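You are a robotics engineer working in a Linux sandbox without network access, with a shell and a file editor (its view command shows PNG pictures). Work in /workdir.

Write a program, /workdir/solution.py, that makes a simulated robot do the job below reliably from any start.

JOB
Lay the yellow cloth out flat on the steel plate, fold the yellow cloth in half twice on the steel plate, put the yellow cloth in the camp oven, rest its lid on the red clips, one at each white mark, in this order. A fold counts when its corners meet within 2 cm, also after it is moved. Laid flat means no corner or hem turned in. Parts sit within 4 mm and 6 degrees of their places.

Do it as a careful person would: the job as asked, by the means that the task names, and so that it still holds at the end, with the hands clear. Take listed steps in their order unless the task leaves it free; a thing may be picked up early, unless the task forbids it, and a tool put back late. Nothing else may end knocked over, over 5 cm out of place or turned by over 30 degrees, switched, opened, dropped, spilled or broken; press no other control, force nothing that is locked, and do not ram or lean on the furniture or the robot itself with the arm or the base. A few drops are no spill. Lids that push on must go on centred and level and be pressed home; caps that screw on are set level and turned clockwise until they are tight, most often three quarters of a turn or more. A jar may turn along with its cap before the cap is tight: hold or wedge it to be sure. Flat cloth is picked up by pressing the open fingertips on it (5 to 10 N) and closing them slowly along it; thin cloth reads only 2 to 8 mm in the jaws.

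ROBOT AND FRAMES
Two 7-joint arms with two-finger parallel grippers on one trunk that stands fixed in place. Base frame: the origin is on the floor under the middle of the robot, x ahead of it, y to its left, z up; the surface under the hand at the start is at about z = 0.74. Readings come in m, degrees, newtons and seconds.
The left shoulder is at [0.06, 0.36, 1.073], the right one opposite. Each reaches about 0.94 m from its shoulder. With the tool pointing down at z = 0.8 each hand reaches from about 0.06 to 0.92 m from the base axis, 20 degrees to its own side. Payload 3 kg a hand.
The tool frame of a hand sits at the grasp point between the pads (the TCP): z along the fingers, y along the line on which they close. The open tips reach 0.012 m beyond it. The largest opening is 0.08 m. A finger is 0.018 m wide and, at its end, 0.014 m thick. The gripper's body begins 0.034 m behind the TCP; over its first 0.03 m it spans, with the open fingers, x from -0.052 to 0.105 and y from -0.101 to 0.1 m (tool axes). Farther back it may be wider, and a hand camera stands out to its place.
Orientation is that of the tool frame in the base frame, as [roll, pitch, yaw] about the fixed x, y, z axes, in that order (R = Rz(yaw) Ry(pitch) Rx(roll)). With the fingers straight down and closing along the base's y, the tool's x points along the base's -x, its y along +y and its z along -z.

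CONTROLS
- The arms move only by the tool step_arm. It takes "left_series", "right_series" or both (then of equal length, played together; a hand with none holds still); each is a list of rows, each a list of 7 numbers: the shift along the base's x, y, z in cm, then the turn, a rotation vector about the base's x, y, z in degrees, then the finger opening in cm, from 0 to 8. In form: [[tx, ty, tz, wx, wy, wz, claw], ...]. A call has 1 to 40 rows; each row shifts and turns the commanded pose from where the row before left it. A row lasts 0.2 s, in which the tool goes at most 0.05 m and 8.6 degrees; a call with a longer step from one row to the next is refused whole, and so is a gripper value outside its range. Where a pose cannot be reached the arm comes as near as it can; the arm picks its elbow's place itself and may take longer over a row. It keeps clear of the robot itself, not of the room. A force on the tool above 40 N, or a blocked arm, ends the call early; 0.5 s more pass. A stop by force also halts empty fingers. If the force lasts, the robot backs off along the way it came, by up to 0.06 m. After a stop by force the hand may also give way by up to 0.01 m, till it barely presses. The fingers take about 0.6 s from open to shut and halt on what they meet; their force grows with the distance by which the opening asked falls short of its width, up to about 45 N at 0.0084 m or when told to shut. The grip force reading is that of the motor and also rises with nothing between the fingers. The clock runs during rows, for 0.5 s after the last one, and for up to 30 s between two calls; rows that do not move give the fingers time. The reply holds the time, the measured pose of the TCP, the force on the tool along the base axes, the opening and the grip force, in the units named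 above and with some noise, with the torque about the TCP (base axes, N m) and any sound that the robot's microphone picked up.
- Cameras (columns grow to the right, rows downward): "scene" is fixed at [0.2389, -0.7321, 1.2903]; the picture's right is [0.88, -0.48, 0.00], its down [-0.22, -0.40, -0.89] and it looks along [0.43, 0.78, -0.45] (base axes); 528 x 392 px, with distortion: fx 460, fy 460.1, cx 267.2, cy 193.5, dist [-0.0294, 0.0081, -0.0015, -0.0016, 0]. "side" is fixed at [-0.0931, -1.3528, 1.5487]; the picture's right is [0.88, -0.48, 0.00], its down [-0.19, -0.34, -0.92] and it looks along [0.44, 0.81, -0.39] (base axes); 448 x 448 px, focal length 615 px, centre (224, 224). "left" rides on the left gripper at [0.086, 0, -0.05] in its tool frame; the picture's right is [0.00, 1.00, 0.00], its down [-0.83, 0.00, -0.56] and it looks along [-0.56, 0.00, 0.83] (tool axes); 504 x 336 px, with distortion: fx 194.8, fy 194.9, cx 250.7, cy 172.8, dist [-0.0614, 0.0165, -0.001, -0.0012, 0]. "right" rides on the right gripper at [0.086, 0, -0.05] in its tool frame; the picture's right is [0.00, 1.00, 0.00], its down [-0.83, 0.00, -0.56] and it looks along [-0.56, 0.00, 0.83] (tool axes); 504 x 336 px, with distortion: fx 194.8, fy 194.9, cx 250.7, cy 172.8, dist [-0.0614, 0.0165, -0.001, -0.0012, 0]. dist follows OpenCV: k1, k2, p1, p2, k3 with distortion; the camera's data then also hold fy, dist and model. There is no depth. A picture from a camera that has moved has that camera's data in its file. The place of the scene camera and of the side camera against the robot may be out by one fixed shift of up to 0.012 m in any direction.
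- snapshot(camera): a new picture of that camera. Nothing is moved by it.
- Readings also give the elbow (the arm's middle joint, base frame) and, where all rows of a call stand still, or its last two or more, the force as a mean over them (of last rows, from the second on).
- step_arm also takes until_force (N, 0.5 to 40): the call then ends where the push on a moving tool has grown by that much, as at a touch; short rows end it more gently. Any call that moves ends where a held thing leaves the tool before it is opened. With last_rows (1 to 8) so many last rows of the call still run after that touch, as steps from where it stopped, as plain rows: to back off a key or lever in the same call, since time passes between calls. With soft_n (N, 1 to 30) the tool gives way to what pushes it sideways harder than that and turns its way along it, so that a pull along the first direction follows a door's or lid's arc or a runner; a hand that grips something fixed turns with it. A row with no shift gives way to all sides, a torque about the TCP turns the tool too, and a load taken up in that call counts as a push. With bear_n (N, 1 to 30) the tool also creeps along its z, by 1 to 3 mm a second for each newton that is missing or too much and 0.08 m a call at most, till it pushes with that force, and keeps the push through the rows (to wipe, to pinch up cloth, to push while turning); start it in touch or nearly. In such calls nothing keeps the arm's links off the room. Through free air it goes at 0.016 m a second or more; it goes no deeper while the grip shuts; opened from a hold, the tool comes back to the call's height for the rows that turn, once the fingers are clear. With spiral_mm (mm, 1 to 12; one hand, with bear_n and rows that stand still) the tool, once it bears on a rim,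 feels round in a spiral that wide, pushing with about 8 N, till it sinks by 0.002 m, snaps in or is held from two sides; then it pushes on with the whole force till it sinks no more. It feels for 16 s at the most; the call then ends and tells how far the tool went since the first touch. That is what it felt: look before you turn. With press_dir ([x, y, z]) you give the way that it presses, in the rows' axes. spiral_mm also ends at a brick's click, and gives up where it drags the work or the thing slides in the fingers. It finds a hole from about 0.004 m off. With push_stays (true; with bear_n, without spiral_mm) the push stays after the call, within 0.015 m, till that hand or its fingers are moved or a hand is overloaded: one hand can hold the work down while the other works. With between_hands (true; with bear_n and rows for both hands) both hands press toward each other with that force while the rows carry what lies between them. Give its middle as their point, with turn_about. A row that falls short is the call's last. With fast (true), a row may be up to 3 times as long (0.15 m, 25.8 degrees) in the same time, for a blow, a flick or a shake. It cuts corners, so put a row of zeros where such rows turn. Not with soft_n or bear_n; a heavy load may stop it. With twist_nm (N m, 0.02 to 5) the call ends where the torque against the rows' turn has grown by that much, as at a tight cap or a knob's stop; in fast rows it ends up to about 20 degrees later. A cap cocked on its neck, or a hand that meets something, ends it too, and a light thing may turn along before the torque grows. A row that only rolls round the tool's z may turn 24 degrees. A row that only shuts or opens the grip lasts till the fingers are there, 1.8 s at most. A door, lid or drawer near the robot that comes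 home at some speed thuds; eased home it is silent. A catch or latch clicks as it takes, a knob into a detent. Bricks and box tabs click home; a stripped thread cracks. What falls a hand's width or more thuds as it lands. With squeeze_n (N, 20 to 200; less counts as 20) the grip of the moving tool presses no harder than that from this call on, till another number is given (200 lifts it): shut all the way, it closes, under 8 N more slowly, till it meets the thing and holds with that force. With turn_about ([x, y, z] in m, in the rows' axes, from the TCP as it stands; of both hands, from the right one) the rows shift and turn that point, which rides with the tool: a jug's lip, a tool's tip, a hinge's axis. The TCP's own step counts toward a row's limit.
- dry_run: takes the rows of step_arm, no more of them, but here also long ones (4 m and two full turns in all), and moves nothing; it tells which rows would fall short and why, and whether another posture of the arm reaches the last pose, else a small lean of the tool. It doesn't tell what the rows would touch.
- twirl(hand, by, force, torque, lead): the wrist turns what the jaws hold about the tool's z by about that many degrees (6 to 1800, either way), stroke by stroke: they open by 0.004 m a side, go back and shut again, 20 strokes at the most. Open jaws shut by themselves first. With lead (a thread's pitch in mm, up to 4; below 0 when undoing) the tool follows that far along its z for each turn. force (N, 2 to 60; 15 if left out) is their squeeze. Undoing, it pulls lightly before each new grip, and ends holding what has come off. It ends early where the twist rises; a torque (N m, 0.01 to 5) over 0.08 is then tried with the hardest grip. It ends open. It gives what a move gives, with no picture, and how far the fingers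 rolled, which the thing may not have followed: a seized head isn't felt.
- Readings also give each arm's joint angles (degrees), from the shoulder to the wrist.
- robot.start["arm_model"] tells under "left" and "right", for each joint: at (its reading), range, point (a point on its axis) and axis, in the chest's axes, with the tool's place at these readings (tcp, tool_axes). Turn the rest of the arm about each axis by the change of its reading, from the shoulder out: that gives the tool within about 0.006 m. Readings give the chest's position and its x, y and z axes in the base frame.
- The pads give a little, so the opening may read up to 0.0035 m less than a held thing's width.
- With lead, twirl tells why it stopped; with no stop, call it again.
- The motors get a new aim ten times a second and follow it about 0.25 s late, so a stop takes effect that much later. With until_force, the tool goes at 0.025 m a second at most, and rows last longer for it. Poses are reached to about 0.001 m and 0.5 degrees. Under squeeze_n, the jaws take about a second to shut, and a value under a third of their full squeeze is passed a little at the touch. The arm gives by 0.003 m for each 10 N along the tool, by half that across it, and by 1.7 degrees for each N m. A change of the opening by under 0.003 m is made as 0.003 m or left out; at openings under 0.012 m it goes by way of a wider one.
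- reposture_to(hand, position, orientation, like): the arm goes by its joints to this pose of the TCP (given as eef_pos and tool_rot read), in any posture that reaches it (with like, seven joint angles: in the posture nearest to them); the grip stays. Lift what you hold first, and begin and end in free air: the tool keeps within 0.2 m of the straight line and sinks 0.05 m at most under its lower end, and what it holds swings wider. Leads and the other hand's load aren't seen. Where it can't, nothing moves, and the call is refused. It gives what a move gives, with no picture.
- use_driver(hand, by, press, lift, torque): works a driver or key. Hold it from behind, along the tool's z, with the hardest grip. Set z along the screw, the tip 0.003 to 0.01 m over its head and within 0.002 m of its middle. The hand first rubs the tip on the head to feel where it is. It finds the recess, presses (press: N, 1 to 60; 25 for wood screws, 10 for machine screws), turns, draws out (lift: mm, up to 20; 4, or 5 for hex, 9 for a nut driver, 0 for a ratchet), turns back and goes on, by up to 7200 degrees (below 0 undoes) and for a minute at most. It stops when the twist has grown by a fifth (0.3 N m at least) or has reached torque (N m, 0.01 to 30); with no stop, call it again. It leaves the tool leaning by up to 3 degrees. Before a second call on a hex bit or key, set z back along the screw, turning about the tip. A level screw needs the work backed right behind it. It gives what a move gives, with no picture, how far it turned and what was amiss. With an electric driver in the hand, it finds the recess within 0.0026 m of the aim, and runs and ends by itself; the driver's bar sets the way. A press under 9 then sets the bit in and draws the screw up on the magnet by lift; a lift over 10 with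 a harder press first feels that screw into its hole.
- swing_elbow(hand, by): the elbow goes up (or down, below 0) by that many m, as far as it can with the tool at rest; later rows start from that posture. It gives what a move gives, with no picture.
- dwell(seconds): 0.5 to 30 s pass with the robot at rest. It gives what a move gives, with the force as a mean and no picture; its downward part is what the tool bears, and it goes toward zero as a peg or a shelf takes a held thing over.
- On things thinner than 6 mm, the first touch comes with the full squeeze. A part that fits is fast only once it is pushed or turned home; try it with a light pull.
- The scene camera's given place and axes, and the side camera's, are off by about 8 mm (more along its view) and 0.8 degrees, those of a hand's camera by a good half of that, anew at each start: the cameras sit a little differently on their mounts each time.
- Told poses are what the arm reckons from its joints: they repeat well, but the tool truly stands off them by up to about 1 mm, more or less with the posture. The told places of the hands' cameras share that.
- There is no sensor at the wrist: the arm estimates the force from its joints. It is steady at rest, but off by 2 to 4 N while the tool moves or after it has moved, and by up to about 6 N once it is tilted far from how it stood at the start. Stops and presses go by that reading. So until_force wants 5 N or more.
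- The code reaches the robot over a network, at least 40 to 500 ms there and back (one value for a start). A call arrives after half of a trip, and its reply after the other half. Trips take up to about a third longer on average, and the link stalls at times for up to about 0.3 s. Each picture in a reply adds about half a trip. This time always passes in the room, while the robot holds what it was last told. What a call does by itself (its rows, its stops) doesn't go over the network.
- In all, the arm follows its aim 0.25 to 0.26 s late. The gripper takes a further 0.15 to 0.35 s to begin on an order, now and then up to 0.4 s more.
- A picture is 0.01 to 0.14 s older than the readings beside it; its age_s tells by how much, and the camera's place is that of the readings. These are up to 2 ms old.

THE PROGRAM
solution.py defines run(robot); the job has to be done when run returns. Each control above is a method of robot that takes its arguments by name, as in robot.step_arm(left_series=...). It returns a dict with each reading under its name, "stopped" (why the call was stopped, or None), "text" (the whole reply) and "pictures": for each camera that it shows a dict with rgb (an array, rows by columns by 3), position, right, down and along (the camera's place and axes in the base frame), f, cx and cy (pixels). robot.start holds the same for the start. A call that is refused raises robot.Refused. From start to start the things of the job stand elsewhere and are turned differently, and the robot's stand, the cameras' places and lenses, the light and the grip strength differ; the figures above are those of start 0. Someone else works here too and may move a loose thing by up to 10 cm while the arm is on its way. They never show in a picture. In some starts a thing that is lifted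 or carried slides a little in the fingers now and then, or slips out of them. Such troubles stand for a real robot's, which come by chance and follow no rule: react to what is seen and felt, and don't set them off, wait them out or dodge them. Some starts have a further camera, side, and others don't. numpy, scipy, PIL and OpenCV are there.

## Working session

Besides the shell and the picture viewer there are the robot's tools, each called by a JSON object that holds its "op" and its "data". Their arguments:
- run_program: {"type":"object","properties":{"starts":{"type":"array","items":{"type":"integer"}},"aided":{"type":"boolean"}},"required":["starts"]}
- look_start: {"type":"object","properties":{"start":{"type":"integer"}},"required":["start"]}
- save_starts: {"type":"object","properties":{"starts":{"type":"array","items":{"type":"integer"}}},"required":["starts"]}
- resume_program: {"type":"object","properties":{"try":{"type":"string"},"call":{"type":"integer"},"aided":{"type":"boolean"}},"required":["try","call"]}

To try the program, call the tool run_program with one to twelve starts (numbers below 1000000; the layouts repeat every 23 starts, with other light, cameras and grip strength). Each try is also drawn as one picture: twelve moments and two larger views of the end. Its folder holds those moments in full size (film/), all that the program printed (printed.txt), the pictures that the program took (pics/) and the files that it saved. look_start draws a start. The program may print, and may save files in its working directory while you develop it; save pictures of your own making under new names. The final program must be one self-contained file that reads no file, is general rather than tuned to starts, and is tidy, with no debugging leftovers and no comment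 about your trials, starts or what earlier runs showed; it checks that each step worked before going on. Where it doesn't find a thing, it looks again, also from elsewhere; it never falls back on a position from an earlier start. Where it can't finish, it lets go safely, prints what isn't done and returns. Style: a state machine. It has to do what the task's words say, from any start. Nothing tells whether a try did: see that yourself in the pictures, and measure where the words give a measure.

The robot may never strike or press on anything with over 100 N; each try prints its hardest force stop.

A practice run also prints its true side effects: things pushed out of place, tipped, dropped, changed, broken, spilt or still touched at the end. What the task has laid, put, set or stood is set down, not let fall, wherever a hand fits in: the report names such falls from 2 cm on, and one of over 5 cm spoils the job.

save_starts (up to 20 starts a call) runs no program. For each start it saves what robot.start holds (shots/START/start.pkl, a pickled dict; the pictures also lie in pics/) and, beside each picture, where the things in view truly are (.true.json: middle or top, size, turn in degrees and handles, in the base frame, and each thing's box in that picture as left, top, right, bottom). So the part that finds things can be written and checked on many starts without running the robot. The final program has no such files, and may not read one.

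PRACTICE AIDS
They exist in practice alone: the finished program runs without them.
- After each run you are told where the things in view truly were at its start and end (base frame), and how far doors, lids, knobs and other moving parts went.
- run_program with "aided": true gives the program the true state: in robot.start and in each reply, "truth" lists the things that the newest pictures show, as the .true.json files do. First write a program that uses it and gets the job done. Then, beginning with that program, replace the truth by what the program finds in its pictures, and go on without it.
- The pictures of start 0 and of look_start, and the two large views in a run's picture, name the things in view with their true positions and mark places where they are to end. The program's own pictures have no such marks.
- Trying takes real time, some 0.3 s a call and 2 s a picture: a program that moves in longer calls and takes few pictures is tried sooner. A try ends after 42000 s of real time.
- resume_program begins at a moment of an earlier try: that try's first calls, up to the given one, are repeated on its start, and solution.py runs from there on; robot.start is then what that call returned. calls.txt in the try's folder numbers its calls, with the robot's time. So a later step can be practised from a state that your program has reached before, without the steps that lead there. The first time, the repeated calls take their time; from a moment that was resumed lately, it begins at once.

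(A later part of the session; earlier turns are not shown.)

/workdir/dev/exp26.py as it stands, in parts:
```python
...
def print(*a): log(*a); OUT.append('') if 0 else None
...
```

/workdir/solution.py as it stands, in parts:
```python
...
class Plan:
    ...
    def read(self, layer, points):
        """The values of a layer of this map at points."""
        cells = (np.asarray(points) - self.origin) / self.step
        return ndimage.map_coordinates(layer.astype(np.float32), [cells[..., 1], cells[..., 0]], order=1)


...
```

```bash
cd /workdir/dev; cat > t_end2.py <<'EOF'
import numpy as np
D={424:([[871,-262,771],[878,-252,769],[882,-250,767],[873,-252,778]],(790,-216,-99),[(664,-237,-81),(731,-104,-154),(770,-342,171),(880,-125,-44),(903,-274,-117)],(790,-216,-99)),
425:([[750,-353,772],[744,-347,769],[743,-349,767],[741,-348,774]],(791,-264,-103),[(664,-275,-86),(741,-146,-155),(762,-388,167),(888,-181,-49),(900,-330,-121)],(791,-264,-103)),
426:([[768,-343,775],[767,-343,772],[761,-344,769],[760,-341,775]],(807,-258,-102),[(680,-272,-84),(755,-141,-156),(781,-383,168),(903,-174,-48),(917,-324,-121)],(808,-258,-102)),
427:([[758,-355,768],[754,-353,767],[752,-354,770],[758,-356,770]],(798,-263,-104),[(671,-274,-86),(749,-146,-158),(766,-387,166),(897,-183,-51),(906,-333,-122)],(799,-263,-104)),
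428:([[760,-331,771],[770,-332,771],[767,-334,770],[764,-334,767]],(800,-239,-102),[(673,-253,-85),(748,-122,-155),(775,-364,168),(896,-155,-47),(911,-303,-119)],(801,-240,-102)),
429:([[773,-301,767],[762,-295,767],[762,-300,771],[765,-300,767]],(801,-211,-100),[(674,-230,-82),(745,-96,-153),(779,-336,170),(894,-123,-46),(915,-270,-118)],(801,-212,-100)),
430:([[876,-329,770],[878,-328,771],[882,-326,778],[881,-324,767]],(796,-281,-104),[(669,-292,-86),(765,-405,166)],(797,-281,-104)),
431:([[759,-328,769],[760,-329,772],[755,-328,773],[755,-329,767]],(798,-241,-102),[(671,-255,-84),(746,-124,-156),(771,-365,169),(893,-156,-48),(908,-305,-120)],(798,-241,-102)),
432:([[760,-317,771],[764,-316,769],[765,-314,768],[761,-313,767]],(804,-227,-99),[(677,-246,-81),(746,-113,-152),(784,-353,171),(893,-136,-45),(918,-285,-115)],(803,-226,-99)),
433:([[773,-298,768],[775,-301,772],[768,-300,772],[769,-298,767]],(807,-208,-100),[(680,-225,-82),(752,-93,-154),(785,-333,170),(898,-118,-46),(919,-267,-119)],(806,-207,-100)),
434:([[769,-298,767],[764,-295,774],[773,-300,772],[770,-297,770]],(789,-205,-98),[(663,-227,-81),(729,-92,-152),(773,-332,174),(878,-114,-44),(905,-260,-115)],(790,-206,-98)),
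435:([[752,-320,771],[758,-319,770],[755,-319,769],[749,-318,767]],(793,-232,-101),[(666,-247,-84),(739,-116,-155),(768,-357,169),(887,-146,-47),(904,-294,-119)],(793,-232,-101))}
w=lambda a,p:(a+p/2)%p-p/2
for k,(T,o,C,l) in D.items():
    T=np.array(T,float); out=[]
    for x,y,a in C:
        h=np.degrees(np.arctan2(y-o[1],x-o[0])); m=h-w(h-o[2],72); out.append('%.1f/%+.0f'%(np.hypot(x-o[0]-128*np.cos(np.radians(m)),y-o[1]-128*np.sin(np.radians(m))),w(a-90-m,180)))
    print(k,'corners %.0f mm'%np.linalg.norm(T[:,None]-T[None],axis=2).max(),'clips mm/deg',*out,'lid %.1f/%d'%(np.hypot(l[0]-o[0],l[1]-o[1]),l[2]-o[2]))
EOF
python3 t_end2.py; python3 t_ver.py 180 $(seq 424 435) | cut -c1-110; cmp ../solution.py ../runs/180_start424/solution.py && echo same file; cat ../runs/180_start*/printed.txt | sort | uniq -c; grep -n "open(\|import os\|pickle\|truth\|start [0-9]\|trial\|debug" ../solution.py; grep -n "#" ../solution.py | grep -v -- '# ---' | sed 's/.*# /# /' | cut -c1-130
```

```text
424 corners 17 mm clips mm/deg 1.1/+0 2.2/-1 0.4/+0 0.7/+1 1.1/+0 lid 0.0/0
425 corners 10 mm clips mm/deg 0.5/-1 0.2/+2 0.7/+0 1.1/+0 0.7/+0 lid 0.0/0
426 corners 9 mm clips mm/deg 0.7/+0 0.1/+0 0.6/+0 1.9/+0 2.2/-1 lid 1.0/0
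427 corners 6 mm clips mm/deg 2.2/+0 2.0/+0 1.1/+0 2.5/-1 2.2/+0 lid 1.0/0
428 corners 10 mm clips mm/deg 0.7/-1 0.1/+1 1.6/+0 1.9/+1 0.1/+1 lid 1.4/0
429 corners 13 mm clips mm/deg 1.2/+0 0.1/+1 1.1/+0 1.3/+0 1.5/+0 lid 1.0/0
430 corners 11 mm clips mm/deg 2.2/+0 0.2/+0 lid 1.0/0
431 corners 7 mm clips mm/deg 0.7/+0 0.1/+0 1.3/+1 0.7/+0 0.9/+0 lid 0.0/0
432 corners 7 mm clips mm/deg 1.2/+0 0.1/+1 0.4/+0 1.6/+0 0.1/+2 lid 1.4/0
433 corners 8 mm clips mm/deg 0.9/+0 1.1/+0 1.1/+0 1.5/+0 1.5/-1 lid 1.4/0
434 corners 10 mm clips mm/deg 0.2/-1 0.1/+0 1.8/+2 1.1/+0 1.5/+1 lid 1.4/0
435 corners 10 mm clips mm/deg 0.6/-1 0.1/+0 0.9/+0 1.4/+0 1.0/+0 lid 0.0/0
180_start424 1931_left (274 271)( 5  2  2  6)( 0  0  0  6) 1958_left 2013_left 2290_right 6.1/+1 6.0/-1 5.9/+9
180_start425 196_left (275 275)( 2  3  3  3)( 1  3  1  0) 225_left 291_left 572_right 6.5/-88 6.4/-5 5.8/+1 5.
180_start426 178_left (276 276)( 3  3  3  3)( 0  2  1  4) 207_left 273_left 593_right 6.5/-86 5.4/+89 5.7/+0 5
180_start427 216_left (276 274)( 4  1  3  4)( 0  1  0  1) 245_left 311_left 593_right 6.2/+89 5.1/+89 4.9/+4 4
180_start428 169_left (273 277)( 4  6  3  3)( 0  4  1  0) 199_left 265_left 550_right 6.4/-90 6.0/-88 5.4/+0 5
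180_start429 476_left (269 268)( 4  3  3  3)( 1  3  0  2) 504_left 616_left 890_right 6.2/+89 6.0/-88 5.7/+1 5
180_start430 1231_left (276 276)( 2  4  2  2)( 3  0  0  1) 1257_left 1319_left 1635_right 5.1/+4 5.1/+0 4.8/-8
180_start431 265_left (275 275)( 3  3  3  4)( 2  2  5  1) 293_left 352_left 633_right 6.3/+90 5.7/+87 5.5/+1 5
180_start432 151_left (272 275)( 4  6  4  2)( 0  3  0  0) 181_left 248_left 543_right 6.2/+0 6.1/+89 5.6/-90 5
180_start433 325_left (274 275)( 3  4  3  4)( 0  4  1  1) 353_left 411_left 707_right 6.6/+1 6.4/-88 5.6/-90 5
180_start434 321_left (274 272)( 3  3  1  4)( 1  0  1  0) 349_left 407_left 695_right 6.6/-88 5.7/-1 5.5/+89 5
180_start435 169_left (270 275)( 4  4  2  3)( 0  1  0  0) 198_left 259_left 546_right 6.6/+88 6.6/+0 5.6/-87 5
same file
     12 The job is done.
      3 fetch_lid: a hand lost its hold
      1 fold_again: the fingers do not hold just the two layers
      1 hang: a hand lost its hold
      1 hang: the cloth is not in the fingers
      1 hang: too little of the cloth is in the fingers
      2 spread: a hand lost its hold
1957:    def reopen(self):
# rough height of the table, refined by the calibration
# from a shoulder, with the fingers straight down
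# fingertips beyond the TCP
# u of the table's near edge
# side of the square cloth
# period of its gingham
# how far inside a hem the TCP is set down for a pinch
# how far the outline seen lies outside the true one
# least spacing of the two hands
# 1 where the outermost stripe is yellow, -1 where it is white
# length of the hem that it meets in a corner, if any
# from each to the end of what is seen of the hem
# whether that end is a corner of the cloth
# their spacing, less what had to be given up in safe distance
# along yaw and across it
# how far the outline strays from each side
# how far it keeps from each corner
# radius of the middle of the oven's wall
# how far a white mark runs down the wall
# heights above the table
# of the lid's underside, when it rests on the clips
# how far a clip stands above what it sits on
# and how far it reaches below
# the lid's radius, and heights above its underside
# heading of the white mark at right angles to the lugs; the lid's handle belongs along it
# of its length
# of its handle
# of its underside
# the place on the plate of the cloth folded once
# the v along which it is folded again
# how far its end is to stand out over the table's edge for that
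# the upper half is laid so far beyond the lower, as it creeps back when the cloth is carried
# and that of the cloth folded twice, to be taken to the oven
# it is taken so far beside its middle, toward its four corners
# closer together than this, both hands turn their cameras outward
# centre and radius of what the right hand has to keep clear of
# whether the right hand's camera points away from the left hand
# the plate's height as last felt through the cloth
# 1 if the folded cloth's four corners lie on its left, -1 if on its right
# a thick bunch may slip: it stays over the table
# the lower half comes out a little longer
# from lower, it would drag the free end
# a hand camera's place in its tool frame
# the camera's height over a clip or its place
# and over the oven or the lid
# of the right hand when it sets a loose clip down on the plate
# the opening with which it goes for one
# the rail as its middle and its direction
# which of the oven's marks have a clip
# in which the loose clip was found
# Poses (x, y, z, yaw, lean) from which each hand looks over the table, with its camera turned to several sides
# Places (u, v) beside the plate over which a hand searches its own half of the table
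# the oven's distance from the right shoulder at which all of its rim is in easy reach
# the flat cloth's place on the plate
# and where the left hand reaches all of its corners
# and where it can be turned right round
# How often a state may be entered, if not the usual number of times
# unforeseen stops by force after which the job is given up
# the last three from unreadable pictures
# how many of the STEPS
# how the cloth came to lie: 'drawn', 'out', 'smoothed', 'curled' or 'folded'
# where a clip that is on neither rail nor rim was last
# the more curled near corner ends lowest
```

View /tmp/ver.png

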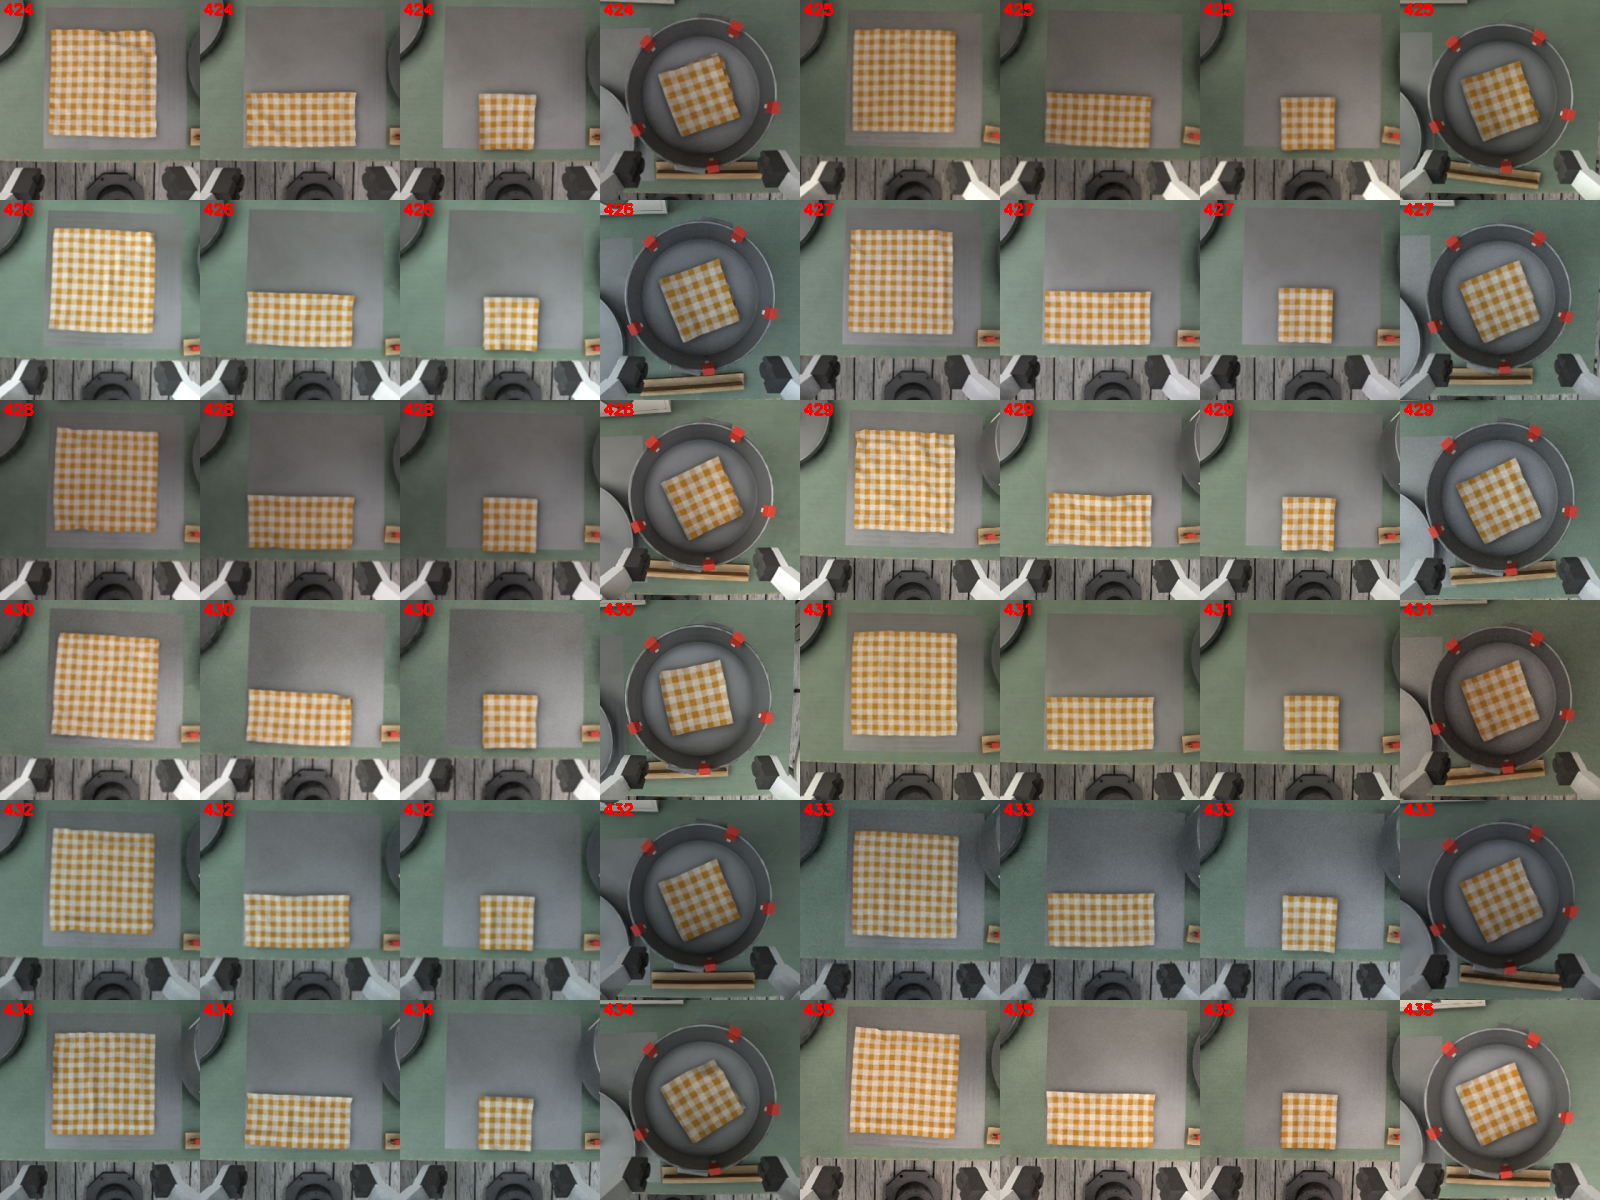

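View /workdir/runs/180_start430/film.png

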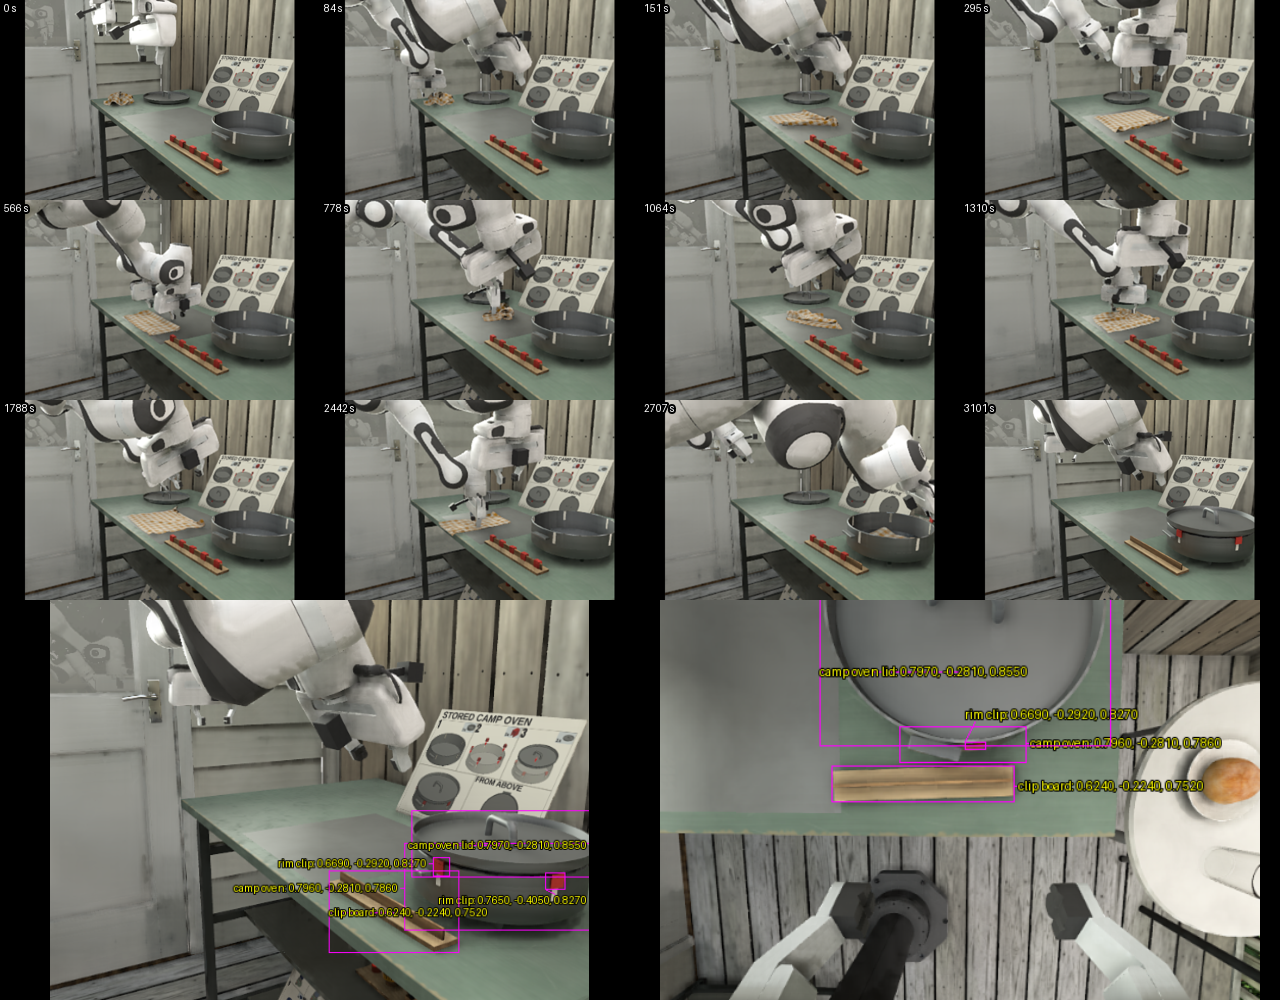

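```bash
cd /workdir && ls -l solution.py && python3 -c "
import ast
s=open('solution.py').read()
t=ast.parse(s)
print('lines',s.count('\n'),'has run:',any(isinstance(n,ast.FunctionDef) and n.name=='run' for n in t.body))
" && grep -nE "\bopen\(|imread|imwrite|pickle|np\.load|np\.save|truth" solution.py || echo "no file access / truth use found"
```

```text
-rw-r--r-- 1 agent agent 115320 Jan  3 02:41 solution.py
lines 2283 has run: True
no file access / truth use found
```

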